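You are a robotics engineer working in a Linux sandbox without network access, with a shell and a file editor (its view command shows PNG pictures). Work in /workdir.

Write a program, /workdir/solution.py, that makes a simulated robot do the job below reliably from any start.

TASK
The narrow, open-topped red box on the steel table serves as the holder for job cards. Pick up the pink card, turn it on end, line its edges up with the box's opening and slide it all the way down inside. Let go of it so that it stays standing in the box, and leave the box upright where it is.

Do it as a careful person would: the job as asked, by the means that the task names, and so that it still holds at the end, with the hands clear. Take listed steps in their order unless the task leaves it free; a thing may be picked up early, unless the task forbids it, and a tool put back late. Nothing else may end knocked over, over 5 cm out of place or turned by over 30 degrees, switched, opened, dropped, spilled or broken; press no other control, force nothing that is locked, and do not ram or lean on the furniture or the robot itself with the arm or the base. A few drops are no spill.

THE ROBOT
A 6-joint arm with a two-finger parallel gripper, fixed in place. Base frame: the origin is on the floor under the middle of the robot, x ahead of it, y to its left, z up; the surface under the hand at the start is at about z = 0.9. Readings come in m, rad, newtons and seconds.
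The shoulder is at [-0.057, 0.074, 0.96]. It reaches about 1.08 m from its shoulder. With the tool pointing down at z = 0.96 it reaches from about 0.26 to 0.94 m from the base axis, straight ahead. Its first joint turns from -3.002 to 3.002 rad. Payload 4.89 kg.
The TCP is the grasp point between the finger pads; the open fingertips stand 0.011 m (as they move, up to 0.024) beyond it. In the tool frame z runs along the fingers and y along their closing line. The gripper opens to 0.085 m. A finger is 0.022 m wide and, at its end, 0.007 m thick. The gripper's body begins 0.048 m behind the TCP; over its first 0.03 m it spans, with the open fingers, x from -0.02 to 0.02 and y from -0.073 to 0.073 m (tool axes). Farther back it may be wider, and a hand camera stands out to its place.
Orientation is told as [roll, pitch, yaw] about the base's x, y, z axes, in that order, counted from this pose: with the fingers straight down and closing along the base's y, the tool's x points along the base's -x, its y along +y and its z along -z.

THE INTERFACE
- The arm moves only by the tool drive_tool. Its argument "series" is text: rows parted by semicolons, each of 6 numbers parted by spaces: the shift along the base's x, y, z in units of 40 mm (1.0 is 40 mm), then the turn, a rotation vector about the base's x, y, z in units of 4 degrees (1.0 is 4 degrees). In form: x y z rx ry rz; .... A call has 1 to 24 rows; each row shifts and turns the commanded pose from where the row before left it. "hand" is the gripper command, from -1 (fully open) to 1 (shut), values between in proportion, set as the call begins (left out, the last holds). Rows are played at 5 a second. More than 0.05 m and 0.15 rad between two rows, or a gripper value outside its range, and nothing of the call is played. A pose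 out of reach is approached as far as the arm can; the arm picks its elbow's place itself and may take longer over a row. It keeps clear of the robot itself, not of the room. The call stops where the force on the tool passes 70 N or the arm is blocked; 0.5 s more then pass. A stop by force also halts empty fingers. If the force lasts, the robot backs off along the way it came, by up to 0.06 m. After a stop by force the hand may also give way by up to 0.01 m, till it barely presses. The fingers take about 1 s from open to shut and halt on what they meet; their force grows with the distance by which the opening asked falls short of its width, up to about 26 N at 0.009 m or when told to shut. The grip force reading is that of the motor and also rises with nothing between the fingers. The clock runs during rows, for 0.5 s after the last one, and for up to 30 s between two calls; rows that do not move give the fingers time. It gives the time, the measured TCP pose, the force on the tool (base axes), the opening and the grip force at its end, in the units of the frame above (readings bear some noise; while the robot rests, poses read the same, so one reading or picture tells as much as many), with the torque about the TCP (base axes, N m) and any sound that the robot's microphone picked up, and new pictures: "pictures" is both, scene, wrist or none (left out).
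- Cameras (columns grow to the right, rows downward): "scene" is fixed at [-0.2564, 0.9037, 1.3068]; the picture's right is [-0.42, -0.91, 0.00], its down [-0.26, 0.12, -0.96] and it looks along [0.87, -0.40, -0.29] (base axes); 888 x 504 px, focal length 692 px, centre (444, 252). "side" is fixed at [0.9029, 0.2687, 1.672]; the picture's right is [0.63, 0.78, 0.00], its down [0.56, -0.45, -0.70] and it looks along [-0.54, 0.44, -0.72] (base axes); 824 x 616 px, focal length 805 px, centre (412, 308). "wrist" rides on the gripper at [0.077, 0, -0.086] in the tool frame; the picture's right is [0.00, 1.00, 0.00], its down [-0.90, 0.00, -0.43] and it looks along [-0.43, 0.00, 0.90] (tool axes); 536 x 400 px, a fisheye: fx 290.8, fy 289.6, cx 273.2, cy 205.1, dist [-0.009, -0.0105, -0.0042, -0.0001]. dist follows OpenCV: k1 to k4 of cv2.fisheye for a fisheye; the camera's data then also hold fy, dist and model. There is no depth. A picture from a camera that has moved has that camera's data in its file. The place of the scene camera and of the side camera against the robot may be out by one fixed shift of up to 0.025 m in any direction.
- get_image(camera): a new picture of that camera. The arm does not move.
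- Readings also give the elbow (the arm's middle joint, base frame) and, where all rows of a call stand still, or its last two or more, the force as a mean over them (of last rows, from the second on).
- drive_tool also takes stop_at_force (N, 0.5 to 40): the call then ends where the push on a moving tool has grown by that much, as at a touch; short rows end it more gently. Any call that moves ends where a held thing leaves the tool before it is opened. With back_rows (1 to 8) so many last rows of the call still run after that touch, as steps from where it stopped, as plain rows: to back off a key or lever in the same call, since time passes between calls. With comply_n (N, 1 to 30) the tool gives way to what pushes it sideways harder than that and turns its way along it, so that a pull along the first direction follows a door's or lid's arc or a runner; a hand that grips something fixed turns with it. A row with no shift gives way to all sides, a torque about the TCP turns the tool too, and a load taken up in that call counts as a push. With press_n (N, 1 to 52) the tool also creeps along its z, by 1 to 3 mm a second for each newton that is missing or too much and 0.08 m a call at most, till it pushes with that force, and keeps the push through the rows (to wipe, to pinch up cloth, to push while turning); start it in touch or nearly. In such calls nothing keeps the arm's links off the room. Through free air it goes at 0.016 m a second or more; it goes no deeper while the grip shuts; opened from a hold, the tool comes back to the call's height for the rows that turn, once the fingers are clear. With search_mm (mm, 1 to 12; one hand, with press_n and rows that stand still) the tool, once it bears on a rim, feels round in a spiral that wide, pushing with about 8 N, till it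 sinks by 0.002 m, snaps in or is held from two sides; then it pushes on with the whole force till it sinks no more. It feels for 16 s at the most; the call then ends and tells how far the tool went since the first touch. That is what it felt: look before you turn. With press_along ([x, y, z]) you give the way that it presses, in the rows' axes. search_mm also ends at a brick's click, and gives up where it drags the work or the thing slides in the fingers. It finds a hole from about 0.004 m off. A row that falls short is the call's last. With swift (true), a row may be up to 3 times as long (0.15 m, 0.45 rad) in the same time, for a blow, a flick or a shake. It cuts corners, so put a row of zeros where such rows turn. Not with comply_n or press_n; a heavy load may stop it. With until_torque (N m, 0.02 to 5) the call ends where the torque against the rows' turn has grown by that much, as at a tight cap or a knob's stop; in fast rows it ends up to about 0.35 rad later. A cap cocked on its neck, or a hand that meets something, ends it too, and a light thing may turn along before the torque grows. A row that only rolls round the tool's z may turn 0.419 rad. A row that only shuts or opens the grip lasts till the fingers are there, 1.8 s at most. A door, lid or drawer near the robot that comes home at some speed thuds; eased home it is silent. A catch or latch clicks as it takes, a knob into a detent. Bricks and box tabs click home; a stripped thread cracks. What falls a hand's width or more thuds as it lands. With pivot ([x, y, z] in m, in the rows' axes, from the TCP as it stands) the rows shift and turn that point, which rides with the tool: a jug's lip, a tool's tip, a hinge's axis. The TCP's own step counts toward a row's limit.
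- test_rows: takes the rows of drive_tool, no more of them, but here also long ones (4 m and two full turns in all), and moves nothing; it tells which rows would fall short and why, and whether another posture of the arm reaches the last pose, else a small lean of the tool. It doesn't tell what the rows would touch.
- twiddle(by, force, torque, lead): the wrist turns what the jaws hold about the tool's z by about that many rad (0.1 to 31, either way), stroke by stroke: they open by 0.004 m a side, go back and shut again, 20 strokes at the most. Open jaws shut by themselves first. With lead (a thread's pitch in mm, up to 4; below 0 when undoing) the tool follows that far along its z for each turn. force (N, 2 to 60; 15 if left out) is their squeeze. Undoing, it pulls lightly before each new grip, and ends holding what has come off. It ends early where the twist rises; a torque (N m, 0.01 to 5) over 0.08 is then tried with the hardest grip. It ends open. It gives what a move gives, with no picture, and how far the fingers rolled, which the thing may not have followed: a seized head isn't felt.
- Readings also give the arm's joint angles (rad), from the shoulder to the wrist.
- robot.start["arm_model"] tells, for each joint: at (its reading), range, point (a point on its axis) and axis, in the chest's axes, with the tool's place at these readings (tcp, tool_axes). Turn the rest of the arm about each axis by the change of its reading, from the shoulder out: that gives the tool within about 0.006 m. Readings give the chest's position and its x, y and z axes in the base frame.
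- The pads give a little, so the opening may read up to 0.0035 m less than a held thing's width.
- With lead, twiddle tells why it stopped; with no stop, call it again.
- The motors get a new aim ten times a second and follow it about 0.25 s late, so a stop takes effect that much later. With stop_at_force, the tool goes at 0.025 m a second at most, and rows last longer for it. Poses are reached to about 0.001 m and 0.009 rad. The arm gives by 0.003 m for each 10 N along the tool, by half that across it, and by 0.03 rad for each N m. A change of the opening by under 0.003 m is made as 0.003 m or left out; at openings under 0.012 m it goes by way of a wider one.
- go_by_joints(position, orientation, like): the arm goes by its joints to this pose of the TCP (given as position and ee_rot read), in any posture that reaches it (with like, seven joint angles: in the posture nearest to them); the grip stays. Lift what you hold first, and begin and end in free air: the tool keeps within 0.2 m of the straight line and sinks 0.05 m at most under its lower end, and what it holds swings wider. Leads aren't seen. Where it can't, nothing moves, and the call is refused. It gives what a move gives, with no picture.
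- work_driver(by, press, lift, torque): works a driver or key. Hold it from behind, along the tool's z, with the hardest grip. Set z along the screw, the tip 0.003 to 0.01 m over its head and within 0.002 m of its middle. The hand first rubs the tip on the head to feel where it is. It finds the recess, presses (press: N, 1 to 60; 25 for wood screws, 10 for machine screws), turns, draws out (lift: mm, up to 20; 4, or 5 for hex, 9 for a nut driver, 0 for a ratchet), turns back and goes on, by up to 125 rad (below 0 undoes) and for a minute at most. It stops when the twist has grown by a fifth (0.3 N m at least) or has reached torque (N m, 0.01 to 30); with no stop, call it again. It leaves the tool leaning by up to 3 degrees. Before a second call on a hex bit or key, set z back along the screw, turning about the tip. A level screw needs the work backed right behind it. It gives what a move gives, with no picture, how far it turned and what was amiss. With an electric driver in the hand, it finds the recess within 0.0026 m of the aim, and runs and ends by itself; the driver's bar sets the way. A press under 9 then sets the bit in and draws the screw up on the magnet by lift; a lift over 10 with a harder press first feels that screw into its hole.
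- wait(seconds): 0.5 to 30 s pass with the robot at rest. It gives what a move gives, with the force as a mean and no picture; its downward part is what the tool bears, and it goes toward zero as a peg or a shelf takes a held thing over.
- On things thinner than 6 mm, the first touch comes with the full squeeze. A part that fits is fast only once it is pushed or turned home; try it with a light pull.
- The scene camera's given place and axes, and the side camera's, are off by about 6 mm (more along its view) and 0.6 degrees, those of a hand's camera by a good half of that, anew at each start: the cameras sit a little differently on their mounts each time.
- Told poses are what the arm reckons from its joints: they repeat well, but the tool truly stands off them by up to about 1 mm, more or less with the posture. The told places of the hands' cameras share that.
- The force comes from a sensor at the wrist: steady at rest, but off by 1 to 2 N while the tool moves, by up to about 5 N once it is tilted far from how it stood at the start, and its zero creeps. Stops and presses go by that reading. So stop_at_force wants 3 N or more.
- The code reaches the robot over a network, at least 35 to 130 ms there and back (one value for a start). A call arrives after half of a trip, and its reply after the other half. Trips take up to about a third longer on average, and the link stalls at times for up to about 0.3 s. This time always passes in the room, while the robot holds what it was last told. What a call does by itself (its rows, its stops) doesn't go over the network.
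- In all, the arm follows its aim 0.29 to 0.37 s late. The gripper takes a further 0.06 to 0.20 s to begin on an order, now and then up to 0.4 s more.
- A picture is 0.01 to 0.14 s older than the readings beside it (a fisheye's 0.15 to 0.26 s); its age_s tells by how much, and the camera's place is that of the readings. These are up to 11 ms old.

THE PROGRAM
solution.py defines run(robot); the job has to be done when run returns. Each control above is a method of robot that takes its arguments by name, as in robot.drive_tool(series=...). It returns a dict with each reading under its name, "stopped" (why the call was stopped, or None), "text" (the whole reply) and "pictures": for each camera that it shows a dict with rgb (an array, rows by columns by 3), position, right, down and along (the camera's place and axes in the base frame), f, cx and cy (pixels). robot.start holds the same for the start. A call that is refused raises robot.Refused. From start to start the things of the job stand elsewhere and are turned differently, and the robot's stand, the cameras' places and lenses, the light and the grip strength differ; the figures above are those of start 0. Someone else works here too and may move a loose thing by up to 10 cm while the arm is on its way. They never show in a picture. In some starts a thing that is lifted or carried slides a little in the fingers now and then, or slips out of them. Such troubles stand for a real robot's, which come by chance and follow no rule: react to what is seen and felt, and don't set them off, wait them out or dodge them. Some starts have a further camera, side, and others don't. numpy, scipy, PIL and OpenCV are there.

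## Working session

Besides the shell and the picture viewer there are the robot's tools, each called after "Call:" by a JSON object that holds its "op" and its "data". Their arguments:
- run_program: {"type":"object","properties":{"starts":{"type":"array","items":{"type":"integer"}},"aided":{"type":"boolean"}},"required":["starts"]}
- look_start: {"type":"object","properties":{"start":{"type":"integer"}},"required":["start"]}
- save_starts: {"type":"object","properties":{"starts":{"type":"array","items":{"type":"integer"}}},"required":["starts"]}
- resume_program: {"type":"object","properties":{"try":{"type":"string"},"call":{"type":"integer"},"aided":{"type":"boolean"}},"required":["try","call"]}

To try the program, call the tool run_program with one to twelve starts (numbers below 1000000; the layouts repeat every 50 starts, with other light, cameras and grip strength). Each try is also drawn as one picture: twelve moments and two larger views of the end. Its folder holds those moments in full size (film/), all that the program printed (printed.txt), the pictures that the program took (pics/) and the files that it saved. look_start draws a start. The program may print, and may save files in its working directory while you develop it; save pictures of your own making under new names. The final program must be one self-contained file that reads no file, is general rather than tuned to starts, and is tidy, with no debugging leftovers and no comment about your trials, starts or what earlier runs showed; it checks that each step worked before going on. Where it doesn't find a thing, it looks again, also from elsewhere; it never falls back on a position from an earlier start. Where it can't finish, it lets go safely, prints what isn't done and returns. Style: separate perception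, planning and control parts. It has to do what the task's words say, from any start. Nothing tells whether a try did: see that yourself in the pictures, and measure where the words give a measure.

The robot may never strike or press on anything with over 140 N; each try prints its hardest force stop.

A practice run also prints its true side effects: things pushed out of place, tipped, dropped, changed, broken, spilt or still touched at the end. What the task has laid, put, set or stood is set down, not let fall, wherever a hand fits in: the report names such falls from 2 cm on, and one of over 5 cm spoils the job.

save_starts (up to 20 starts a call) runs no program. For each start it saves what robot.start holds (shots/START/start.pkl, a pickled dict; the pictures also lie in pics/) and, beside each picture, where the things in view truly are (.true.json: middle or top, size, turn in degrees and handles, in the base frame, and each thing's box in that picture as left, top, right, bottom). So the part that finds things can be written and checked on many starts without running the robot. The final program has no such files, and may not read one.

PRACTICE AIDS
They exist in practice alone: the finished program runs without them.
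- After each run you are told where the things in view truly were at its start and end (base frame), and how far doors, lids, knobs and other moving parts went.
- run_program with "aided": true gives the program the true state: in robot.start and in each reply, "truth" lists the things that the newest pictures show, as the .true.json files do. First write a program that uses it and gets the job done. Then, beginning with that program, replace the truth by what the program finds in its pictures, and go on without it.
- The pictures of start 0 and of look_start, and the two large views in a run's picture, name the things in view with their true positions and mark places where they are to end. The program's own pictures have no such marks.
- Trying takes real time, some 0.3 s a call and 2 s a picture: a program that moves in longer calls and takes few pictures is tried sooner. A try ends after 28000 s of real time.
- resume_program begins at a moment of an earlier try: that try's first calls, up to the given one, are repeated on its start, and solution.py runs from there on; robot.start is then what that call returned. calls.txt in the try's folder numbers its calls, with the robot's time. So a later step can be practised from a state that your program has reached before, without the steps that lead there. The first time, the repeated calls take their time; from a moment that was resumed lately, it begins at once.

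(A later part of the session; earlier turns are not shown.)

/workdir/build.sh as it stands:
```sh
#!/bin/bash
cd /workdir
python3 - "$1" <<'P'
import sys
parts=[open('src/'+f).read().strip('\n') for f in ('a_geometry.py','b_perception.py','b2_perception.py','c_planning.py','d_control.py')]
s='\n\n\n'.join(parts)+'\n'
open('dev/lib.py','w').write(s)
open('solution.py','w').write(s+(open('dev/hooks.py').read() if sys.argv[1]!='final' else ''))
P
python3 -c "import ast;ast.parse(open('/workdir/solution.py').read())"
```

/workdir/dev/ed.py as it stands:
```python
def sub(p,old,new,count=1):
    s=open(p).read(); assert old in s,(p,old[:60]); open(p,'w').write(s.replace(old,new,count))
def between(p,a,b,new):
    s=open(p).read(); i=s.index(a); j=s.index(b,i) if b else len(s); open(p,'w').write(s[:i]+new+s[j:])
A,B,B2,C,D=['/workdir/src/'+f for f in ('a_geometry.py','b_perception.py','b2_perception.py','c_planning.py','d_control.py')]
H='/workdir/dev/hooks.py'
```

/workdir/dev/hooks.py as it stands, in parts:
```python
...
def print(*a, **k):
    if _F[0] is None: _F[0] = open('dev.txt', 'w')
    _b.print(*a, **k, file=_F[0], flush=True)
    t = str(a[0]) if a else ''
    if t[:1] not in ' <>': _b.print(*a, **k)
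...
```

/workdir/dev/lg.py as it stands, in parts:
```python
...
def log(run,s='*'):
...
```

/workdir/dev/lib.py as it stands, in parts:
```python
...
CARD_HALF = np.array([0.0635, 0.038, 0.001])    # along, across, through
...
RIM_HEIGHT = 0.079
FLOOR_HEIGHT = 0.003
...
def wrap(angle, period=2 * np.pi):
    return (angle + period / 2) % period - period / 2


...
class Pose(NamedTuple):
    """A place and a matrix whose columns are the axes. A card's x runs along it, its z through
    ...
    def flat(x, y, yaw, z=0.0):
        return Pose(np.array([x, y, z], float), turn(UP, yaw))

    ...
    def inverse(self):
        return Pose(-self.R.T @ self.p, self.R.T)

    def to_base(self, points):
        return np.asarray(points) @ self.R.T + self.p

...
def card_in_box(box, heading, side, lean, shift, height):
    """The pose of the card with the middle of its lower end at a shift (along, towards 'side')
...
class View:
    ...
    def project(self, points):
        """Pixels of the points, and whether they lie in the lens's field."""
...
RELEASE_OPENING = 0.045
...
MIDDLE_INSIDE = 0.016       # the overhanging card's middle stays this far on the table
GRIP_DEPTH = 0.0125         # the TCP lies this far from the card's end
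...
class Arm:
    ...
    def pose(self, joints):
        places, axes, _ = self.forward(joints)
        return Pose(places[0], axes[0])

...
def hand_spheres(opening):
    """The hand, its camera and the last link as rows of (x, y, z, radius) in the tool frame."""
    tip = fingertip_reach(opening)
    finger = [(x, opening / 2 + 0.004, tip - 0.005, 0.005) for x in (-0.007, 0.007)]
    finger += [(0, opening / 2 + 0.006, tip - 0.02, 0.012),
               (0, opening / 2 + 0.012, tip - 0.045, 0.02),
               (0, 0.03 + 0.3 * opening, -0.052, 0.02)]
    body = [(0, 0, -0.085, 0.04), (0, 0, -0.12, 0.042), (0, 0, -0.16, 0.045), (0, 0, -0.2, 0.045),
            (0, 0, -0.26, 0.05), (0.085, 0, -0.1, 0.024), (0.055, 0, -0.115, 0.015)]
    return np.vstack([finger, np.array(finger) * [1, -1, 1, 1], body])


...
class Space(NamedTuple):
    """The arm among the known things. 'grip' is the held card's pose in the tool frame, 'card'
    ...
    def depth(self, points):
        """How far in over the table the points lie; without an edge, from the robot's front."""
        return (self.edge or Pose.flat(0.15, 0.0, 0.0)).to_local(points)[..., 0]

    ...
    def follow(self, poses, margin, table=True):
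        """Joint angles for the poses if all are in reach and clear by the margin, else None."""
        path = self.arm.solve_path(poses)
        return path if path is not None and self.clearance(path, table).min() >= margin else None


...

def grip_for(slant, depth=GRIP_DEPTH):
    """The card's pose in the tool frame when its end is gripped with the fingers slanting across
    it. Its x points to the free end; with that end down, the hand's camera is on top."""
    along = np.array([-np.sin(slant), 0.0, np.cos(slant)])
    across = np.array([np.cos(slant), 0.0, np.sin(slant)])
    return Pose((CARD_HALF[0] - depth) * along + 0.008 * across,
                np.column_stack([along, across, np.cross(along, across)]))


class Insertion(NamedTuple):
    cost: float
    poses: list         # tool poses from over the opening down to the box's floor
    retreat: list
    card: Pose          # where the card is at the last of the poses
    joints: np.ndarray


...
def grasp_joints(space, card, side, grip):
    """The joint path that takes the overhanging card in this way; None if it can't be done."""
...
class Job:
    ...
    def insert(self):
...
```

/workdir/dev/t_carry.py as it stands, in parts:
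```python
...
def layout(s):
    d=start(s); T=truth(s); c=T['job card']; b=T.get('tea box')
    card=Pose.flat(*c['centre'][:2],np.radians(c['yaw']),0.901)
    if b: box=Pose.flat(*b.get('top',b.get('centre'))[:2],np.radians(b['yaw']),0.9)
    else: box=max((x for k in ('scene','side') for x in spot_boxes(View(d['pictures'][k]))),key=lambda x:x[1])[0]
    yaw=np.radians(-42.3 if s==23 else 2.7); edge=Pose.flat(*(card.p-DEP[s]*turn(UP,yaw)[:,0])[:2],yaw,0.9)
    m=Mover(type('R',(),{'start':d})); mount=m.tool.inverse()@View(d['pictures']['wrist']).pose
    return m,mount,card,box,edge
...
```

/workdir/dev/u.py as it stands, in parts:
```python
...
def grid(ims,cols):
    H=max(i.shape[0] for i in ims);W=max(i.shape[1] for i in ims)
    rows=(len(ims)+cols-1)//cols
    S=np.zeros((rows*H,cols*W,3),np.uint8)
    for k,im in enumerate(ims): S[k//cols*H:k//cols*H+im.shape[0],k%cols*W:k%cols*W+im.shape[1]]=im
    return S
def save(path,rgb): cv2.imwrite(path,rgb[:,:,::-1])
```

View /tmp/m.png

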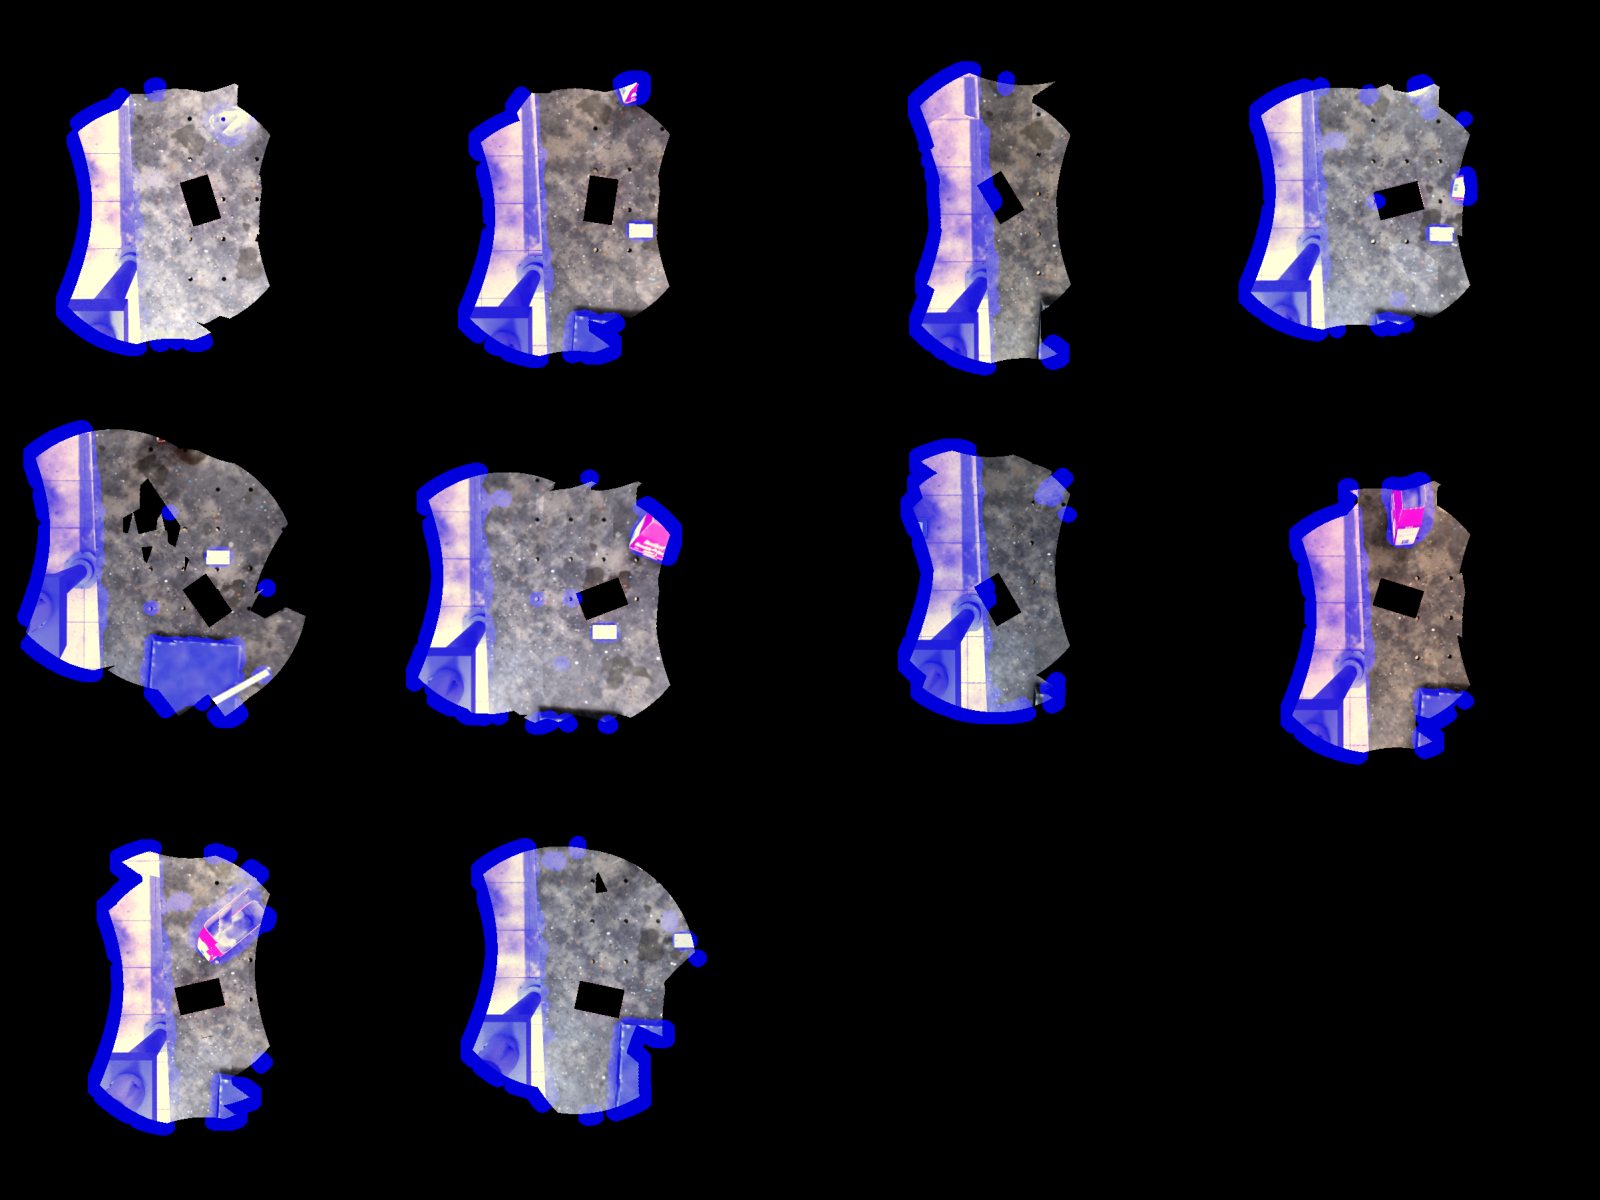

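Call:
{"op": "run_program", "data": {"starts": [50,52,53,54,56,57,58,59,61,62], "aided": true}}

```text
start 50: the program ran to its end; ended at 166 s after 124 calls; force stops 0; side effects: none; picture: runs/018_start50/film.png
truly, at the start (base frame, m): job card middle [0.431, 0.558, 0.901], turned 107.0 degrees; tea box top [0.676, 0.827, 0.903], turned 62.0 degrees
truly, at the end (base frame, m): job card middle [0.656, 0.838, 0.965], turned 152.0 degrees; tea box top [0.676, 0.827, 0.903], turned 62.0 degrees; tea box middle [0.676, 0.827, 0.939], turned 62.0 degrees; type plate middle [0.728, 0.38, 0.902], turned 0.0 degrees; fixture test button middle [0.995, 0.75, 1.02], slid to -0.0 (shut 0.0, open 0.005)
truly, parts that move: fixture test button slides from 0 (shut) to 5 (open) mm: -0 at the start, -0 to -0 on the way, -0 at the end; fixture power switch turns from 0 (shut) to 90 (open) degrees: 0 at the start, 0 to 0 on the way, 0 at the end
Setback: the card isn't where it was.
The card stands in the box.
END tilt 103 [0.903, 1.027]

start 52: the program ran to its end; ended at 131 s after 92 calls; force stops 0; side effects: none; picture: runs/018_start52/film.png
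truly, at the start (base frame, m): job card middle [0.417, 0.57, 0.901], turned -99.0 degrees; tea box top [0.541, 0.905, 0.903], turned 20.0 degrees; type plate middle [0.53, 0.48, 0.902], turned 0.0 degrees; steel setting plate middle [0.448, 0.077, 0.909], turned -4.0 degrees; vernier caliper middle [0.534, 0.058, 0.92], turned 29.0 degrees; caliper slide middle [0.432, 0.011, 0.923], slid to 0.0 (shut 0.0, open 0.14)
truly, at the end (base frame, m): job card middle [0.56, 0.903, 0.954], turned -70.0 degrees; tea box top [0.541, 0.905, 0.903], turned 20.0 degrees; tea box middle [0.541, 0.905, 0.939], turned 20.0 degrees; type plate middle [0.53, 0.48, 0.902], turned 0.0 degrees
truly, parts that move: caliper slide slides from 0 (shut) to 140 (open) mm: 0 at the start, 0 to 0 on the way, 0 at the end
The card stands in the box.
END tilt 54 [0.902, 1.006]

start 53: the program ran to its end; ended at 152 s after 104 calls; force stops 0; side effects: none; picture: runs/018_start53/film.png
truly, at the start (base frame, m): job card middle [0.283, 0.598, 0.901], turned 121.0 degrees; tea box top [0.71, 0.724, 0.903], turned -141.0 degrees; steel setting plate middle [0.517, 0.127, 0.909], turned -4.0 degrees; caliper slide middle [0.501, 0.061, 0.923], slid to 0.0 (shut 0.0, open 0.14)
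truly, at the end (base frame, m): job card middle [0.706, 0.731, 0.954], turned -51.0 degrees; tea box top [0.71, 0.724, 0.903], turned -141.0 degrees; type plate middle [0.6, 0.529, 0.902], turned 0.0 degrees; tea box middle [0.71, 0.724, 0.939], turned -141.0 degrees; fixture power switch middle [0.995, 0.65, 1.024], turned to 0.0 degrees (shut 0.0, open 90.0); fixture test button middle [0.995, 0.8, 1.02], slid to -0.0 (shut 0.0, open 0.005)
truly, parts that move: caliper slide slides from 0 (shut) to 140 (open) mm: 0 at the start, 0 to 0 on the way, 0 at the end; fixture power switch turns from 0 (shut) to 90 (open) degrees: 0 at the start, 0 to 0 on the way, 0 at the end; fixture test button slides from 0 (shut) to 5 (open) mm: -0 at the start, -0 to -0 on the way, -0 at the end; front toggle clamp turns from 0 (shut) to 80 (open) degrees: -0 at the start, -0 to -0 on the way, -0 at the end
The card stands in the box.
END tilt 127 [0.903, 1.006]

start 54: the program ran to its end; ended at 132 s after 99 calls; force stops 0; side effects: none; picture: runs/018_start54/film.png
truly, at the start (base frame, m): job card middle [0.479, 0.494, 0.901], turned -166.0 degrees; tea box top [0.706, 0.519, 0.903], turned -10.0 degrees; type plate middle [0.6, 0.394, 0.902], turned 0.0 degrees; tea box middle [0.706, 0.519, 0.939], turned -10.0 degrees; steel setting plate middle [0.517, -0.009, 0.909], turned -4.0 degrees; vernier caliper middle [0.603, -0.028, 0.92], turned 29.0 degrees
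truly, at the end (base frame, m): job card middle [0.711, 0.542, 0.965], turned 80.0 degrees; tea box top [0.706, 0.519, 0.903], turned -10.0 degrees; tea box middle [0.706, 0.519, 0.939], turned -10.0 degrees; type plate middle [0.6, 0.394, 0.902], turned 0.0 degrees
truly, parts that move: fixture power switch turns from 0 (shut) to 90 (open) degrees: 0 at the start, 0 to 0 on the way, 0 at the end; arbor press lever turns from 0 (shut) to 85 (open) degrees: -0 at the start, -0 to -0 on the way, -0 at the end; caliper slide slides from 0 (shut) to 140 (open) mm: 0 at the start, 0 to 0 on the way, 0 at the end; fixture test button slides from 0 (shut) to 5 (open) mm: -0 at the start, -0 to -0 on the way, -0 at the end; arbor press ram slides from 0 (shut) to 42 (open) mm: -0 at the start, -0 to -0 on the way, -0 at the end; front toggle clamp turns from 0 (shut) to 80 (open) degrees: -0 at the start, -0 to -0 on the way, -0 at the end
The card stands in the box.
END tilt 103 [0.903, 1.027]

start 56: the program ran to its end; ended at 167 s after 111 calls; force stops 0; side effects: none; picture: runs/018_start56/film.png
truly, at the start (base frame, m): job card middle [0.669, 0.093, 0.901], turned 126.0 degrees; tea box top [0.58, 0.614, 0.903], turned -167.0 degrees
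truly, at the end (base frame, m): job card middle [0.576, 0.637, 0.965], turned 103.0 degrees; tea box top [0.58, 0.614, 0.903], turned -167.0 degrees; tea box middle [0.58, 0.614, 0.939], turned -167.0 degrees
truly, parts that move: caliper slide slides from 0 (shut) to 140 (open) mm: 0 at the start, 0 to 0 on the way, 0 at the end; fixture power switch turns from 0 (shut) to 90 (open) degrees: 0 at the start, 0 to 0 on the way, 0 at the end
The card stands in the box.
END tilt 104 [0.903, 1.027]

start 57: the program ran to its end; ended at 163 s after 126 calls; force stops 0; side effects: none; picture: runs/018_start57/film.png
truly, at the start (base frame, m): job card middle [0.593, 0.369, 0.901], turned 21.0 degrees; tea box top [0.745, 0.527, 0.903], turned -20.0 degrees; type plate middle [0.6, 0.272, 0.902], turned 0.0 degrees
truly, at the end (base frame, m): job card middle [0.736, 0.506, 0.965], turned 70.0 degrees; tea box top [0.745, 0.527, 0.903], turned -20.0 degrees; tea box middle [0.745, 0.527, 0.939], turned -20.0 degrees; type plate middle [0.6, 0.272, 0.902], turned 0.0 degrees; fixture power switch middle [0.995, 0.65, 1.024], turned to 0.0 degrees (shut 0.0, open 90.0)
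truly, parts that move: arbor press lever turns from 0 (shut) to 85 (open) degrees: -0 at the start, -0 to -0 on the way, -0 at the end; fixture power switch turns from 0 (shut) to 90 (open) degrees: 0 at the start, 0 to 0 on the way, 0 at the end; fixture test button slides from 0 (shut) to 5 (open) mm: -0 at the start, -0 to -0 on the way, -0 at the end; arbor press ram slides from 0 (shut) to 42 (open) mm: -0 at the start, -0 to -0 on the way, -0 at the end; front toggle clamp turns from 0 (shut) to 80 (open) degrees: -0 at the start, -0 to -0 on the way, -0 at the end
The card stands in the box.
END tilt 76 [0.903, 1.027]

start 58: the program ran to its end; ended at 130 s after 87 calls; force stops 0; side effects: none; picture: runs/018_start58/film.png
truly, at the start (base frame, m): job card middle [0.342, 0.367, 0.901], turned 120.0 degrees; tea box top [0.619, 0.521, 0.903], turned -165.0 degrees; steel setting plate middle [0.567, -0.068, 0.909], turned -4.0 degrees; vernier caliper middle [0.653, -0.087, 0.92], turned 29.0 degrees; caliper slide middle [0.551, -0.134, 0.923], slid to 0.0 (shut 0.0, open 0.14); type plate middle [0.65, 0.335, 0.902], turned 0.0 degrees
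truly, at the end (base frame, m): job card middle [0.625, 0.546, 0.965], turned 105.0 degrees; tea box top [0.619, 0.521, 0.903], turned -165.0 degrees; tea box middle [0.619, 0.521, 0.939], turned -165.0 degrees; type plate middle [0.65, 0.335, 0.902], turned 0.0 degrees
truly, parts that move: caliper slide slides from 0 (shut) to 140 (open) mm: 0 at the start, 0 to 0 on the way, 0 at the end
The card stands in the box.
END tilt 105 [0.903, 1.026]

start 59: the program ran to its end; ended at 227 s after 169 calls; force stops 0; side effects: none; picture: runs/018_start59/film.png
truly, at the start (base frame, m): job card middle [0.393, 0.548, 0.901], turned -17.0 degrees; tea box top [0.405, 0.78, 0.903], turned 95.0 degrees
truly, at the end (base frame, m): job card middle [0.381, 0.786, 0.965], turned 5.0 degrees; tea box top [0.405, 0.78, 0.903], turned 95.0 degrees; tea box middle [0.405, 0.78, 0.939], turned 95.0 degrees; type plate middle [0.65, 0.519, 0.902], turned 0.0 degrees
truly, parts that move: caliper slide slides from 0 (shut) to 140 (open) mm: 0 at the start, 0 to 0 on the way, 0 at the end
Setback: a move was stopped (stopped in row 16: the held thing left the tool; the commanded pose is now the measured one).
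The card stands in the box.
END tilt 104 [0.903, 1.027]

start 61: the program ran to its end; ended at 121 s after 87 calls; force stops 0; side effects: none; picture: runs/018_start61/film.png
truly, at the start (base frame, m): job card middle [0.345, 0.382, 0.901], turned -167.0 degrees; tea box top [0.41, 0.554, 0.903], turned 39.0 degrees; steel setting plate middle [0.517, -0.012, 0.909], turned -4.0 degrees; vernier caliper middle [0.603, -0.031, 0.92], turned 29.0 degrees; caliper slide middle [0.501, -0.078, 0.923], slid to 0.0 (shut 0.0, open 0.14); type plate middle [0.6, 0.39, 0.902], turned 0.0 degrees; tea box middle [0.41, 0.554, 0.939], turned 39.0 degrees
truly, at the end (base frame, m): job card middle [0.42, 0.551, 0.954], turned -51.0 degrees; tea box top [0.41, 0.554, 0.903], turned 39.0 degrees; tea box middle [0.41, 0.554, 0.939], turned 39.0 degrees; type plate middle [0.6, 0.39, 0.902], turned 0.0 degrees
truly, parts that move: caliper slide slides from 0 (shut) to 140 (open) mm: 0 at the start, 0 to 0 on the way, 0 at the end
The card stands in the box.
END tilt 54 [0.902, 1.006]

start 62: the program ran to its end; ended at 162 s after 117 calls; force stops 0; side effects: none; picture: runs/018_start62/film.png
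truly, at the start (base frame, m): job card middle [0.422, 0.256, 0.901], turned -12.0 degrees; tea box top [0.569, 0.711, 0.903], turned 51.0 degrees; steel setting plate middle [0.596, 0.027, 0.909], turned -4.0 degrees; vernier caliper middle [0.682, 0.008, 0.92], turned 29.0 degrees; caliper slide middle [0.58, -0.039, 0.923], slid to 0.0 (shut 0.0, open 0.14); type plate middle [0.679, 0.43, 0.902], turned 0.0 degrees
truly, at the end (base frame, m): job card middle [0.563, 0.716, 0.954], turned -39.0 degrees; tea box top [0.569, 0.711, 0.903], turned 51.0 degrees; tea box middle [0.569, 0.711, 0.939], turned 51.0 degrees; type plate middle [0.679, 0.43, 0.902], turned 0.0 degrees
truly, parts that move: caliper slide slides from 0 (shut) to 140 (open) mm: 0 at the start, 0 to 0 on the way, 0 at the end; fixture power switch turns from 0 (shut) to 90 (open) degrees: 0 at the start, 0 to 0 on the way, 0 at the end
Setback: the card isn't where it was.
The card stands in the box.
END tilt 127 [0.903, 1.006]
```

```bash
cd /workdir && for s in 52 53 61 62 54; do echo "=== $s"; sed -n '/>> take/,$p' runs/018_start$s/dev.txt | grep -v picture | cut -c1-190 | sed -n '/<<< measure_box/,/>> card_stands/p'; done
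```

```text
=== 52
<<< measure_box cpu 1.1 | card - | box err -0.3 1.5 mm -0.1 deg | edge 0.2617 2.92  | werr [0.7628 1.4721]
    #80 t114.4 rows9  [0.5444, 0.8744, 1.1191] F [-1.0, 1.0, -1.6] w 0.0024 30.3  
      TRUE job card [0.553 0.894 1.065] yaw -98.0 tilt 74 [0.999, 1.131] INHAND [5.3 6.6 0.2] ext 0.123
    #85 t121.3 rows24 {'stop_at_force': 4.0} [0.5431, 0.8762, 1.0254] F [-0.8, 1.1, -1.7] w 0.0024 30.0  
      TRUE job card [0.553 0.892 0.971] yaw -104.0 tilt 78 [0.904, 1.038] INHAND [4.5 6.9 0.3] ext 0.125
    #86 t122.5 rows6 {'stop_at_force': 4.0} [0.543, 0.8757, 1.024] F [-1.0, 1.2, -1.5] w 0.0024 29.8 stopped in row 3: the force on the tool changed by as much as was asked; the commanded po
      TRUE job card [0.553 0.892 0.969] yaw -103.0 tilt 77 [0.903, 1.036] INHAND [5.2 7.1 0.1] ext 0.125
    #87 t125.0 rows6 {'hand': -0.06} [0.543, 0.8758, 1.024] F [-1.2, 1.0, -2.1] w 0.0448 0.2  
      TRUE job card [0.56  0.903 0.954] yaw -70.0 tilt 54 [0.902, 1.006] INHAND [21.6 17.1 -4.8] ext 0.125
    #88 t127.8 rows10  [0.4895, 0.8301, 1.087] F [-0.2, 1.0, -2.6] w 0.0448 0.0  
<< insert cpu 1.3 | card - | box err -0.3 1.5 mm -0.1 deg | edge 0.2617 2.92  | werr [0.7628 1.4721]
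>> card_stands
=== 53
<<< measure_box cpu 1.1 | card - | box err 1.8 0.2 mm 0.2 deg | edge 0.2613 3.11  | werr [3.4756 0.7113]
    #92 t135.4 rows9  [0.6741, 0.7583, 1.1121] F [-2.4, 4.7, 0.9] w 0.0025 24.5  
      TRUE job card [0.695 0.746 1.066] yaw -49.0 tilt 116 [1.008, 1.124] INHAND [0.4 0.2 0.5] ext 0.116
    #97 t142.2 rows24 {'stop_at_force': 4.0} [0.6852, 0.7444, 1.0202] F [-2.4, 4.3, 0.8] w 0.0025 25.1  
      TRUE job card [0.701 0.738 0.971] yaw -49.0 tilt 107 [0.91, 1.032] INHAND [0.4 0.2 0.3] ext 0.122
    #98 t143.5 rows6 {'stop_at_force': 4.0} [0.6854, 0.7438, 1.0138] F [-2.2, 4.1, 1.6] w 0.0025 25.3 stopped in row 4: the force on the tool changed by as much as was asked; the commanded p
      TRUE job card [0.701 0.738 0.964] yaw -50.0 tilt 106 [0.903, 1.026] INHAND [ 0.8  0.5 -0.1] ext 0.123
    #99 t146.0 rows6 {'hand': -0.06} [0.6854, 0.7438, 1.0138] F [-2.6, 3.6, 1.2] w 0.0446 0.0  
      TRUE job card [0.706 0.731 0.954] yaw -51.0 tilt 127 [0.903, 1.006] INHAND [12.8 -0.   5.4] ext 0.123
    #100 t148.7 rows10  [0.6274, 0.6984, 1.076] F [-2.0, 4.0, 0.8] w 0.0446 0.0  
<< insert cpu 1.3 | card - | box err 1.8 0.2 mm 0.2 deg | edge 0.2613 3.11  | werr [3.4756 0.7113]
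>> card_stands
=== 61
<<< measure_box cpu 1.4 | card - | box err -0.4 1.0 mm -0.0 deg | edge 0.2578 2.62  | werr [4.6783 0.4108]
    #74 t102.2 rows24  [0.4109, 0.5396, 1.1208] F [2.6, 0.9, -2.2] w 0.0023 36.8  
      TRUE job card [0.399 0.569 1.077] yaw -56.0 tilt 55 [1.018, 1.136] INHAND [ 2.2  1.6 -0.2] ext 0.119
    #75 t104.7 rows9  [0.4236, 0.5263, 1.1193] F [1.9, 0.6, -2.5] w 0.0023 36.4  
      TRUE job card [0.422 0.544 1.069] yaw -61.0 tilt 74 [1.006, 1.132] INHAND [ 1.4  1.9 -0.3] ext 0.123
    #80 t111.7 rows24 {'stop_at_force': 4.0} [0.4216, 0.5281, 1.026] F [2.8, 0.8, -1.6] w 0.0023 37.0  
      TRUE job card [0.422 0.543 0.975] yaw -65.0 tilt 78 [0.911, 1.039] INHAND [ 1.3  1.5 -0.2] ext 0.125
    #81 t113.1 rows6 {'stop_at_force': 4.0} [0.4218, 0.5279, 1.018] F [3.3, 0.9, -1.0] w 0.0023 36.0 stopped in row 4: the force on the tool changed by as much as was asked; the commanded po
      TRUE job card [0.422 0.543 0.967] yaw -64.0 tilt 78 [0.903, 1.031] INHAND [ 1.3  1.6 -0.5] ext 0.125
    #82 t115.6 rows6 {'hand': -0.06} [0.4218, 0.528, 1.018] F [2.8, 0.7, -2.2] w 0.0449 0.0  
      TRUE job card [0.42  0.551 0.954] yaw -51.0 tilt 54 [0.902, 1.006] INHAND [15.6  5.  -4.9] ext 0.125
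    #83 t118.3 rows10  [0.3779, 0.4724, 1.0881] F [2.1, 0.9, -2.8] w 0.0449 0.2  
<< insert cpu 1.7 | card - | box err -0.4 1.0 mm -0.0 deg | edge 0.2578 2.62  | werr [4.6783 0.4108]
>> card_stands
=== 62
<<< measure_box cpu 1.4 | card - | box err -1.0 0.1 mm -0.2 deg | edge 0.2583 2.74  | werr [ 0.7588 -2.0361]
    #105 t144.9 rows9  [0.5386, 0.7248, 1.1192] F [0.2, 1.7, -2.1] w 0.0024 24.8  
      TRUE job card [0.555 0.723 1.071] yaw -39.0 tilt 106 [1.009, 1.132] INHAND [-0.8  0.8 -0.1] ext 0.123
      TRUE job card [0.555 0.722 1.071] yaw -39.0 tilt 106 [1.009, 1.132] INHAND [-0.6  0.1  0.6] ext 0.123
    #110 t152.0 rows24 {'stop_at_force': 4.0} [0.5415, 0.7227, 1.0255] F [0.4, 2.4, -2.1] w 0.0024 25.0  
      TRUE job card [0.555 0.722 0.976] yaw -41.0 tilt 102 [0.914, 1.039] INHAND [-0.3  0.1  0.1] ext 0.125
    #111 t153.7 rows6 {'stop_at_force': 4.0} [0.5412, 0.7227, 1.0148] F [0.6, 2.0, -1.9] w 0.0024 24.6 stopped in row 5: the force on the tool changed by as much as was asked; the commanded 
      TRUE job card [0.555 0.722 0.965] yaw -40.0 tilt 102 [0.903, 1.028] INHAND [0.  0.1 0.2] ext 0.125
    #112 t156.2 rows6 {'hand': -0.06} [0.5413, 0.7227, 1.0149] F [0.2, 2.2, -2.0] w 0.0449 0.1  
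      TRUE job card [0.554 0.723 0.961] yaw -39.0 tilt 114 [0.903, 1.02] INHAND [ 3.7  0.6 -1.8] ext 0.125
    #113 t158.9 rows10  [0.4947, 0.6713, 1.0848] F [0.6, 1.9, -2.3] w 0.0449 0.0  
      TRUE job card [0.563 0.716 0.954] yaw -39.0 tilt 127 [0.903, 1.006] 
<< insert cpu 1.7 | card - | box err -1.0 0.1 mm -0.2 deg | edge 0.2583 2.74  | werr [ 0.7588 -2.0361]
>> card_stands
=== 54
<<< measure_box cpu 1.3 | card - | box err 0.7 2.3 mm 0.2 deg | edge 0.2593 2.80  | werr [-0.2421 -2.4274]
    #87 t114.8 rows13  [0.7018, 0.5361, 1.1223] F [0.5, 0.0, 3.2] w 0.0023 14.8  
      TRUE job card [0.709 0.528 1.073] yaw 82.0 tilt 97 [1.01, 1.137] INHAND [-1.3  0.6  1. ] ext 0.127
    #92 t121.5 rows24 {'stop_at_force': 4.0} [0.7027, 0.5437, 1.0275] F [1.4, 0.2, 4.1] w 0.0023 14.5  
      TRUE job card [0.71  0.535 0.978] yaw 84.0 tilt 97 [0.915, 1.042] INHAND [-1.   0.6  1.1] ext 0.126
    #93 t123.1 rows6 {'stop_at_force': 4.0} [0.7026, 0.5453, 1.0151] F [1.2, 0.2, 4.5] w 0.0023 14.4 stopped in row 5: the force on the tool changed by as much as was asked; the commanded po
      TRUE job card [0.71  0.537 0.966] yaw 80.0 tilt 97 [0.903, 1.029] INHAND [-1.4  0.5  0.7] ext 0.127
    #94 t125.6 rows6 {'hand': -0.06} [0.7026, 0.5453, 1.0151] F [1.1, 0.1, 4.5] w 0.0448 0.1  
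      TRUE job card [0.711 0.542 0.965] yaw 80.0 tilt 103 [0.903, 1.027] INHAND [-1.   0.7 -4.4] ext 0.126
    #95 t128.2 rows10  [0.6424, 0.5349, 1.0861] F [1.7, 0.4, 3.7] w 0.0448 0.0  
<< insert cpu 1.6 | card - | box err 0.7 2.3 mm 0.2 deg | edge 0.2593 2.80  | werr [-0.2421 -2.4274]
>> card_stands
```

```bash
cd /workdir && cat > dev/t_reach.py <<'E'
import sys; sys.path.insert(0,'/workdir/dev')
from t_carry import *
import lib
def grip2(slant,off,depth=GRIP_DEPTH):
    along = np.array([-np.sin(slant), 0.0, np.cos(slant)]); across = np.array([np.cos(slant), 0.0, np.sin(slant)])
    return Pose((CARD_HALF[0] - depth) * along + off * across, np.column_stack([along, across, np.cross(along, across)]))
OPT=[(0.07,0.07,0.016),(0.3,0.07,0.016),(0.35,0.14,0.014),(0.45,0.21,0.0105),(0.55,0.5,-0.018)]
def best(sp,box,grip):
    holding=sp._replace(box=box,card=None,grip=None,opening=0.0); opened=holding._replace(opening=RELEASE_OPENING); to=grip.inverse()
    for r,(first,last,aside) in enumerate(OPT):
        for sh,shifts in enumerate(((0,),(0.012,-0.012))):
          for side,end,shift in itertools.product((1,-1),(0,np.pi),shifts):
            stages = [(first, 0.0, RIM_HEIGHT + 0.03), (first, 0.0, RIM_HEIGHT),((first + 3 * last) / 4, aside / 2, RIM_HEIGHT / 2), (last, aside, FLOOR_HEIGHT)]
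            poses=[card_in_box(box,end,side,l,(shift,a),h)@to for l,a,h in stages]
            if holding.follow(poses,0.003) is not None and opened.follow(poses[-1:],0.0) is not None: return '%d%s'%(r,' s'[sh])
    return '- '
for s in eval(sys.argv[1]):
    m,mount,card,box,edge=layout(s); sp=Space(m.arm,0.0,edge,box,None)
    d=box.p-m.arm.base; rel=np.degrees(wrap(box.yaw-np.arctan2(d[1],d[0]),np.pi))
    print('%2d r %.2f rel %4.0f dep %.2f'%(s,np.hypot(*d[:2]),rel,sp.depth(box.p)),' | '.join(' '.join(best(sp,box,grip2(np.radians(sl),off)) for sl in (15,30,42,52,62,70,80,90)) for off in (0.008,0.022)))
print(m.arm.upper,m.arm.fore,m.arm.wrist,m.arm.hand,m.arm.wrist_aside)
E
python dev/t_reach.py "range(30)"
```

```text
 0 r 1.03 rel    9 dep 0.46 -  -  0s 0  0  -  -  -  | -  -  0  0  0  -  -  - 
 1 r 0.63 rel   45 dep 0.29 0  0  0  0  0  0  -  -  | 0  0  0  0  0  0  -  - 
 2 r 1.03 rel  -42 dep 0.32 -  3  1  1  0s -  -  -  | -  2s 1  0s 0  -  -  - 
 3 r 0.97 rel   -9 dep 0.48 -  -  -  4  4  -  -  -  | -  -  -  4  4  -  -  - 
 4 r 0.83 rel  -49 dep 0.47 0  0  0  0  0  0  -  -  | 0  0  0  0  0  0  -  - 
 5 r 0.59 rel  -53 dep 0.11 0  0  0  0  0  0  0  0  | 0  0  0  0  0  0  0  0 
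 6 r 0.80 rel  -37 dep 0.27 0  0  0  0  0  0  -  -  | 0  0  0  0  0  0  -  - 
 7 r 0.86 rel  -58 dep 0.51 0  0  0  0  0  0  -  -  | 0  0  0  0  0  0  -  - 
 8 r 0.76 rel  -28 dep 0.34 0  0  0  0  0  -  -  -  | 0  0  0  0  0  -  -  - 
 9 r 0.86 rel   30 dep 0.13 0  0  0  0  0  0  -  -  | 0  0  0  0  0  0  -  - 
10 r 0.78 rel  -83 dep 0.47 0  0  0  0  0s 1  2s -  | 0  0  0  0  1  1  3  - 
11 r 0.66 rel  -19 dep 0.18 0  0  1s 3  3  4  -  -  | 0  0  -  3  3  4  -  - 
12 r 0.87 rel   -3 dep 0.35 -  -  -  3  3  -  -  -  | -  -  -  3  3  -  -  - 
13 r 0.89 rel    1 dep 0.36 0  2  2  2  2  -  -  -  | 0  0s 2  2  2  -  -  - 
14 r 0.81 rel   25 dep 0.17 0  0  0  0  0  0  -  -  | 0  0  0  0  0  0  -  - 
15 r 0.76 rel  -30 dep 0.07 0  0  0  0  0  0  -  -  | 0  0  0  0  0  0  -  - 
16 r 0.91 rel   41 dep 0.40 0s 0  0  0  0  0  -  -  | 0  0  0  0  0  0  -  - 
17 r 0.69 rel   87 dep 0.13 0  0  0  0  0  0  0  0  | 0  0  0  0  0  0  0  0 
18 r 1.05 rel   32 dep 0.39 -  -  1s 1  0s 0  -  -  | -  3s 1  0s 0  0  -  - 
19 r 0.98 rel   74 dep 0.19 3s 3  2  2  2  2  -  -  | 3  3  2  2  2  2  -  - 
20 r 0.94 rel  -83 dep 0.54 2  2  2  2  -  -  -  -  | 2  2  2  2  -  -  -  - 
21 r 0.89 rel   -7 dep 0.18 -  -  -  4  4  -  -  -  | -  -  -  4  4  3s -  - 
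22 r 0.72 rel  -76 dep 0.45 0  0  0  0  2  -  -  -  | 0  0  0  0  2s -  -  - 
23 r 0.79 rel   89 dep 0.34 0  0  0  0  1s 2s -  -  | 0  0  0  0  2s 4  -  - 
24 r 0.80 rel    9 dep 0.46 0  0  0  0  0  -  -  -  | 0  0  0  0  0  -  -  - 
25 r 0.77 rel  -42 dep 0.13 0  0  0  0  0  0  -  -  | 0  0  0  0  0  0  -  - 
26 r 0.86 rel   -8 dep 0.43 -  -  -  4  4  -  -  -  | -  -  -  4  4  -  -  - 
27 r 0.82 rel  -28 dep 0.34 0  0  0  0  0  -  -  -  | 0  0  0  0  0  -  -  - 
28 r 0.81 rel    4 dep 0.43 0  0  0  0  0  -  -  -  | 0  0  0  0  0  -  -  - 
29 r 0.70 rel   75 dep 0.13 0  0  0  0  0  0  0  0  | 0  0  0  0  0  0  0  0 
0.4250185740446382 0.39200017621105737 0.09999812000000001 0.24198336000000004 0.13402746
```

```bash
cd /workdir && sed -i 's/+ off \* across/+ np.sign(slant) * off * across/; s/for sl in (15,30,42,52,62,70,80,90)) for off in (0.008,0.022)/for sl in (-70,-62,-52,-42,-30,-20,-10)) for off in (0.008,)/' dev/t_reach.py && python dev/t_reach.py "range(30)"; cat > /tmp/v.py <<'E'
import sys; sys.path.insert(0,'/workdir/dev')
from lg import *
ims=[]
for s in (50,53,56,58,61,62):
    L,st=log(18,s)
    for e in L:
        if e['cam']!='wrist' and 'insert' in e['step']:
            v=e['view']; im=e['pic']['rgb'].copy(); sc=3; im=cv2.resize(im,None,fx=sc,fy=sc,interpolation=cv2.INTER_CUBIC)
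            for x,y,z,r in hand_spheres(0.0)[-2:]:
                p=e['tool'].to_base([x,y,z]); px,_=v.project(p); cv2.circle(im,tuple(((px+.5)*sc).astype(int)),int(r/np.linalg.norm(p-v.pose.p)*v.focal[0]*sc),(0,255,0),1)
            c=((v.project(e['tool'].to_base([0.03,0,-0.05]))[0])*sc).astype(int); im=cv2.copyMakeBorder(im,200,200,200,200,0)
            if (c>0).all() and c[0]<im.shape[1]-400 and c[1]<im.shape[0]-400: ims.append(im[c[1]:c[1]+400,c[0]:c[0]+400])
save('/tmp/m.png',grid(ims[:8],4))
E
python /tmp/v.py
```

```text
 0 r 1.03 rel    9 dep 0.46 -  0  0  0s -  -  - 
 1 r 0.63 rel   45 dep 0.29 0  0  0  0  0  0  0 
 2 r 1.03 rel  -42 dep 0.32 -  0s 1  1  3  -  - 
 3 r 0.97 rel   -9 dep 0.48 -  0  0  0  0  -  - 
 4 r 0.83 rel  -49 dep 0.47 0  0  0  0  0  0  0 
 5 r 0.59 rel  -53 dep 0.11 0  0  0  0  0  0  0 
 6 r 0.80 rel  -37 dep 0.27 0  0  0  0  0  0  0 
 7 r 0.86 rel  -58 dep 0.51 0  0  0  0  0  0  0 
 8 r 0.76 rel  -28 dep 0.34 -  0  0  0  0  0  0 
 9 r 0.86 rel   30 dep 0.13 0  0  0  0  0  0  0 
10 r 0.78 rel  -83 dep 0.47 1  0s 0  0  0  0  0 
11 r 0.66 rel  -19 dep 0.18 0  0  0  0  0  0  0 
12 r 0.87 rel   -3 dep 0.35 -  0  0  0  0  0  0 
13 r 0.89 rel    1 dep 0.36 -  0  0  0  0  0  - 
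14 r 0.81 rel   25 dep 0.17 0  0  0  0  0  0  0 
15 r 0.76 rel  -30 dep 0.07 0  0  0  0  0  0  0 
16 r 0.91 rel   41 dep 0.40 0  0  0  0  0  0  1 
17 r 0.69 rel   87 dep 0.13 0  0  0  0  0  0  0 
18 r 1.05 rel   32 dep 0.39 0  0s 1  1s -  -  - 
19 r 0.98 rel   74 dep 0.19 2  2  2  2  3  3  - 
20 r 0.94 rel  -83 dep 0.54 -  -  2  2  2  2  2 
21 r 0.89 rel   -7 dep 0.18 -  0  0  0  0  0  0s
22 r 0.72 rel  -76 dep 0.45 -  2  0  0  0  0  0 
23 r 0.79 rel   89 dep 0.34 2s 1s 0  0  0  0  0 
24 r 0.80 rel    9 dep 0.46 -  0  0  0  0  0  0 
25 r 0.77 rel  -42 dep 0.13 0  0  0  0  0  0  0 
26 r 0.86 rel   -8 dep 0.43 -  0  0  0  0  0  0 
27 r 0.82 rel  -28 dep 0.34 -  0  0  0  0  0  0 
28 r 0.81 rel    4 dep 0.43 -  0  0  0  0  0  0 
29 r 0.70 rel   75 dep 0.13 0  0  0  0  0  0  0 
0.4250185740446382 0.39200017621105737 0.09999812000000001 0.24198336000000004 0.13402746
```

View /tmp/m.png

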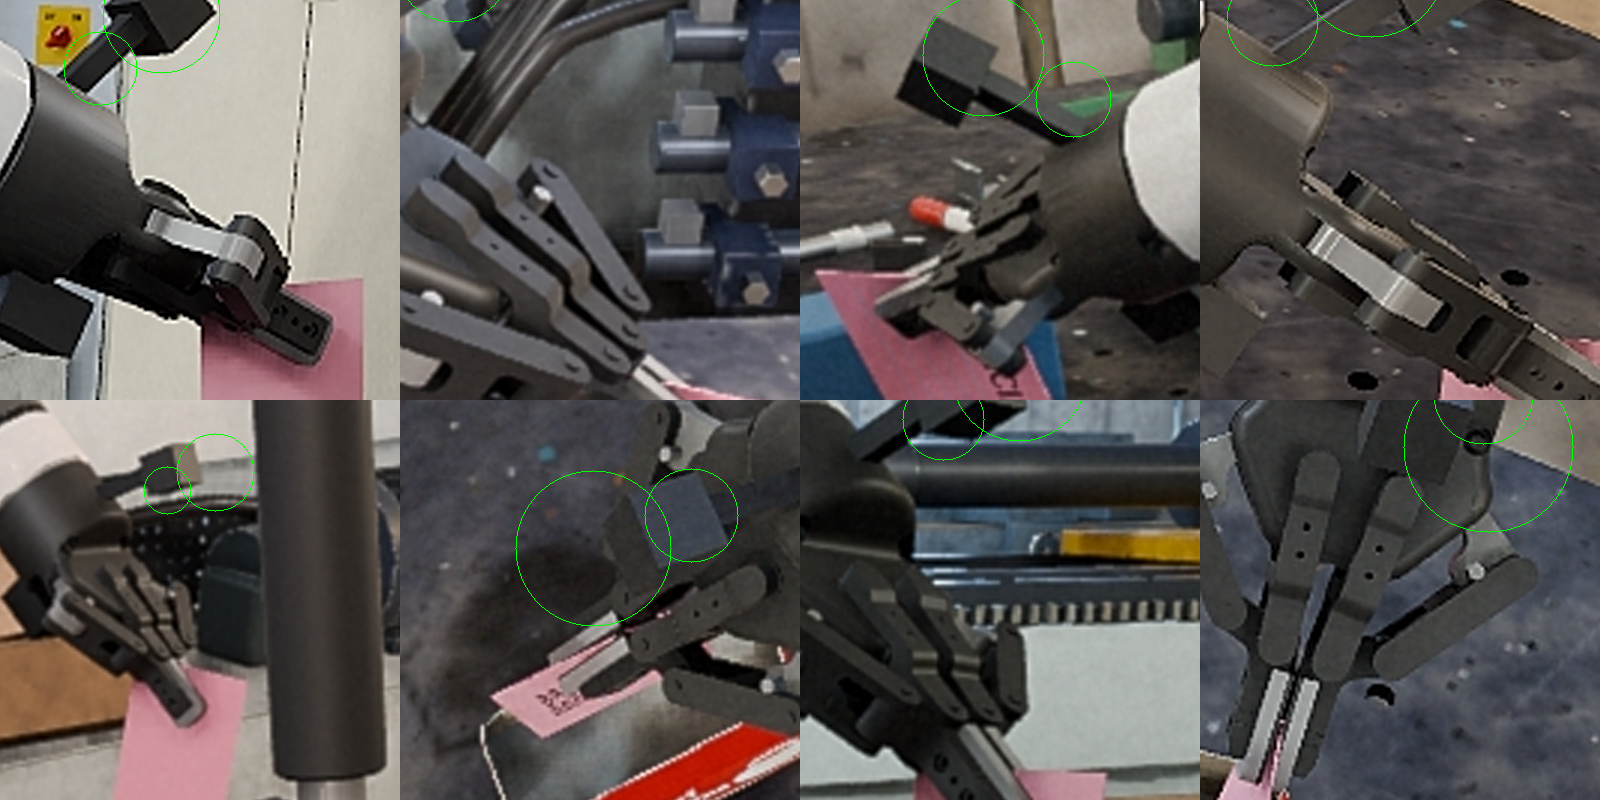

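```bash
cd /workdir && cp -r src /tmp/src_bak1 && cat > /tmp/e1.py <<'E'
import sys; sys.path.insert(0,'/workdir/dev')
from ed import *
sub(C,'(0.085, 0, -0.1, 0.024), (0.055, 0, -0.115, 0.015)]','(0.085, 0, -0.1, 0.025), (0.055, 0, -0.115, 0.015),\n            (-0.047, 0, -0.082, 0.022)]')
between(C,'def grip_for(','class Insertion','''def grip_for(slant):
    """The card's pose in the tool frame when its end is gripped with the fingers slanting across
    it. Its x points to the free end; with that end down, the hand's camera is below the hand."""
    along = np.array([np.sin(slant), 0.0, np.cos(slant)])
    across = np.array([np.cos(slant), 0.0, -np.sin(slant)])
    return Pose((CARD_HALF[0] - GRIP_DEPTH) * along - 0.008 * across,
                np.column_stack([along, across, np.cross(along, across)]))


''')
E
python /tmp/e1.py && ./build.sh dev && cat > dev/t_pk.py <<'E'
import sys; sys.path.insert(0,'/workdir/dev')
from t_carry import *
for s in eval(sys.argv[1]):
    m,mount,card,box,edge=layout(s); sp=Space(m.arm,0.0,edge,box,None); print(s,'edge %.2f'%(edge.p@edge.R[:,0]))
    for sl in (20,30,42,52,62):
        g=grip_for(np.radians(sl))
        for side in (1,-1):
            o=''
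            for skew in (-22,-12,0,12,22,35):
                ys=[y for y in np.arange(-0.7,0.9,0.04) if grasp_joints(sp,edge@Pose.flat(MIDDLE_INSIDE,y-edge.p[1],-side*np.radians(skew),0.001),side,g) is not None]
                o+=' %3d:'%skew+('%5.2f..%5.2f(%2d)'%(ys[0],ys[-1],len(ys)) if ys else ' '*16)
            print('  ',sl,'%2d'%side,o)
E
python dev/t_pk.py "[0,6]"
```

```text
0 edge 0.26
   20  1  -22:-0.70..-0.26(12) -12:-0.50..-0.30( 6)   0:-0.38..-0.38( 1)  12:                  22:                  35:                
   20 -1  -22:-0.62..-0.30( 9) -12:-0.70..-0.26(12)   0:-0.66..-0.22(12)  12:-0.62..-0.22(11)  22:                  35:                
   30  1  -22:-0.46..-0.30( 5) -12:-0.38..-0.34( 2)   0:                  12:-0.70.. 0.42( 2)  22:                  35:                
   30 -1  -22:-0.70..-0.26(12) -12:-0.70..-0.26(12)   0:-0.62..-0.22(11)  12:-0.58..-0.18(11)  22:                  35:                
   42  1  -22:-0.34..-0.34( 1) -12:                   0:-0.70.. 0.42( 2)  12:                  22:                  35:                
   42 -1  -22:-0.70..-0.26(12) -12:-0.66..-0.22(12)   0:-0.58..-0.18(11)  12:                  22:                  35:                
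   52  1  -22:                 -12:-0.70..-0.70( 1)   0:                  12:                  22:                  35:                
   52 -1  -22:-0.66.. 0.86(13) -12:-0.62..-0.22(11)   0:                  12:                  22:                  35:                
   62  1  -22:-0.70..-0.70( 1) -12:-0.70.. 0.50( 8)   0:                  12:                  22:                  35:                
   62 -1  -22:-0.62..-0.22(11) -12:-0.58..-0.22(10)   0:                  12:                  22:                  35:                
6 edge 0.34
   20  1  -22:-0.42..-0.26( 5) -12:-0.30..-0.30( 1)   0:                  12:                  22:                  35:                
   20 -1  -22:-0.38..-0.30( 3) -12:-0.70..-0.26(12)   0:-0.66..-0.18(13)  12:-0.62.. 0.86(15)  22:                  35:                
   30  1  -22:-0.30..-0.30( 1) -12:                   0:                  12:-0.70..-0.70( 1)  22:                  35:                
   30 -1  -22:-0.70..-0.26(12) -12:-0.70..-0.22(13)   0:-0.62.. 0.86(14)  12:-0.58..-0.14(12)  22:                  35:                
   42  1  -22:                 -12:                   0:-0.70..-0.70( 1)  12:                  22:                  35:                
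   42 -1  -22:-0.70..-0.22(13) -12:-0.66.. 0.86(16)   0:-0.58..-0.14(12)  12:                  22:                  35:                
   52  1  -22:                 -12:-0.70..-0.70( 1)   0:                  12:                  22:                  35:                
   52 -1  -22:-0.66.. 0.86(16) -12:-0.62.. 0.62(14)   0:                  12:                  22:                  35:                
   62  1  -22:-0.70..-0.66( 2) -12:-0.70..-0.66( 2)   0:                  12:                  22:                  35:                
   62 -1  -22:-0.62.. 0.58(13) -12:-0.58..-0.14(12)   0:                  12:                  22:                  35:                
```

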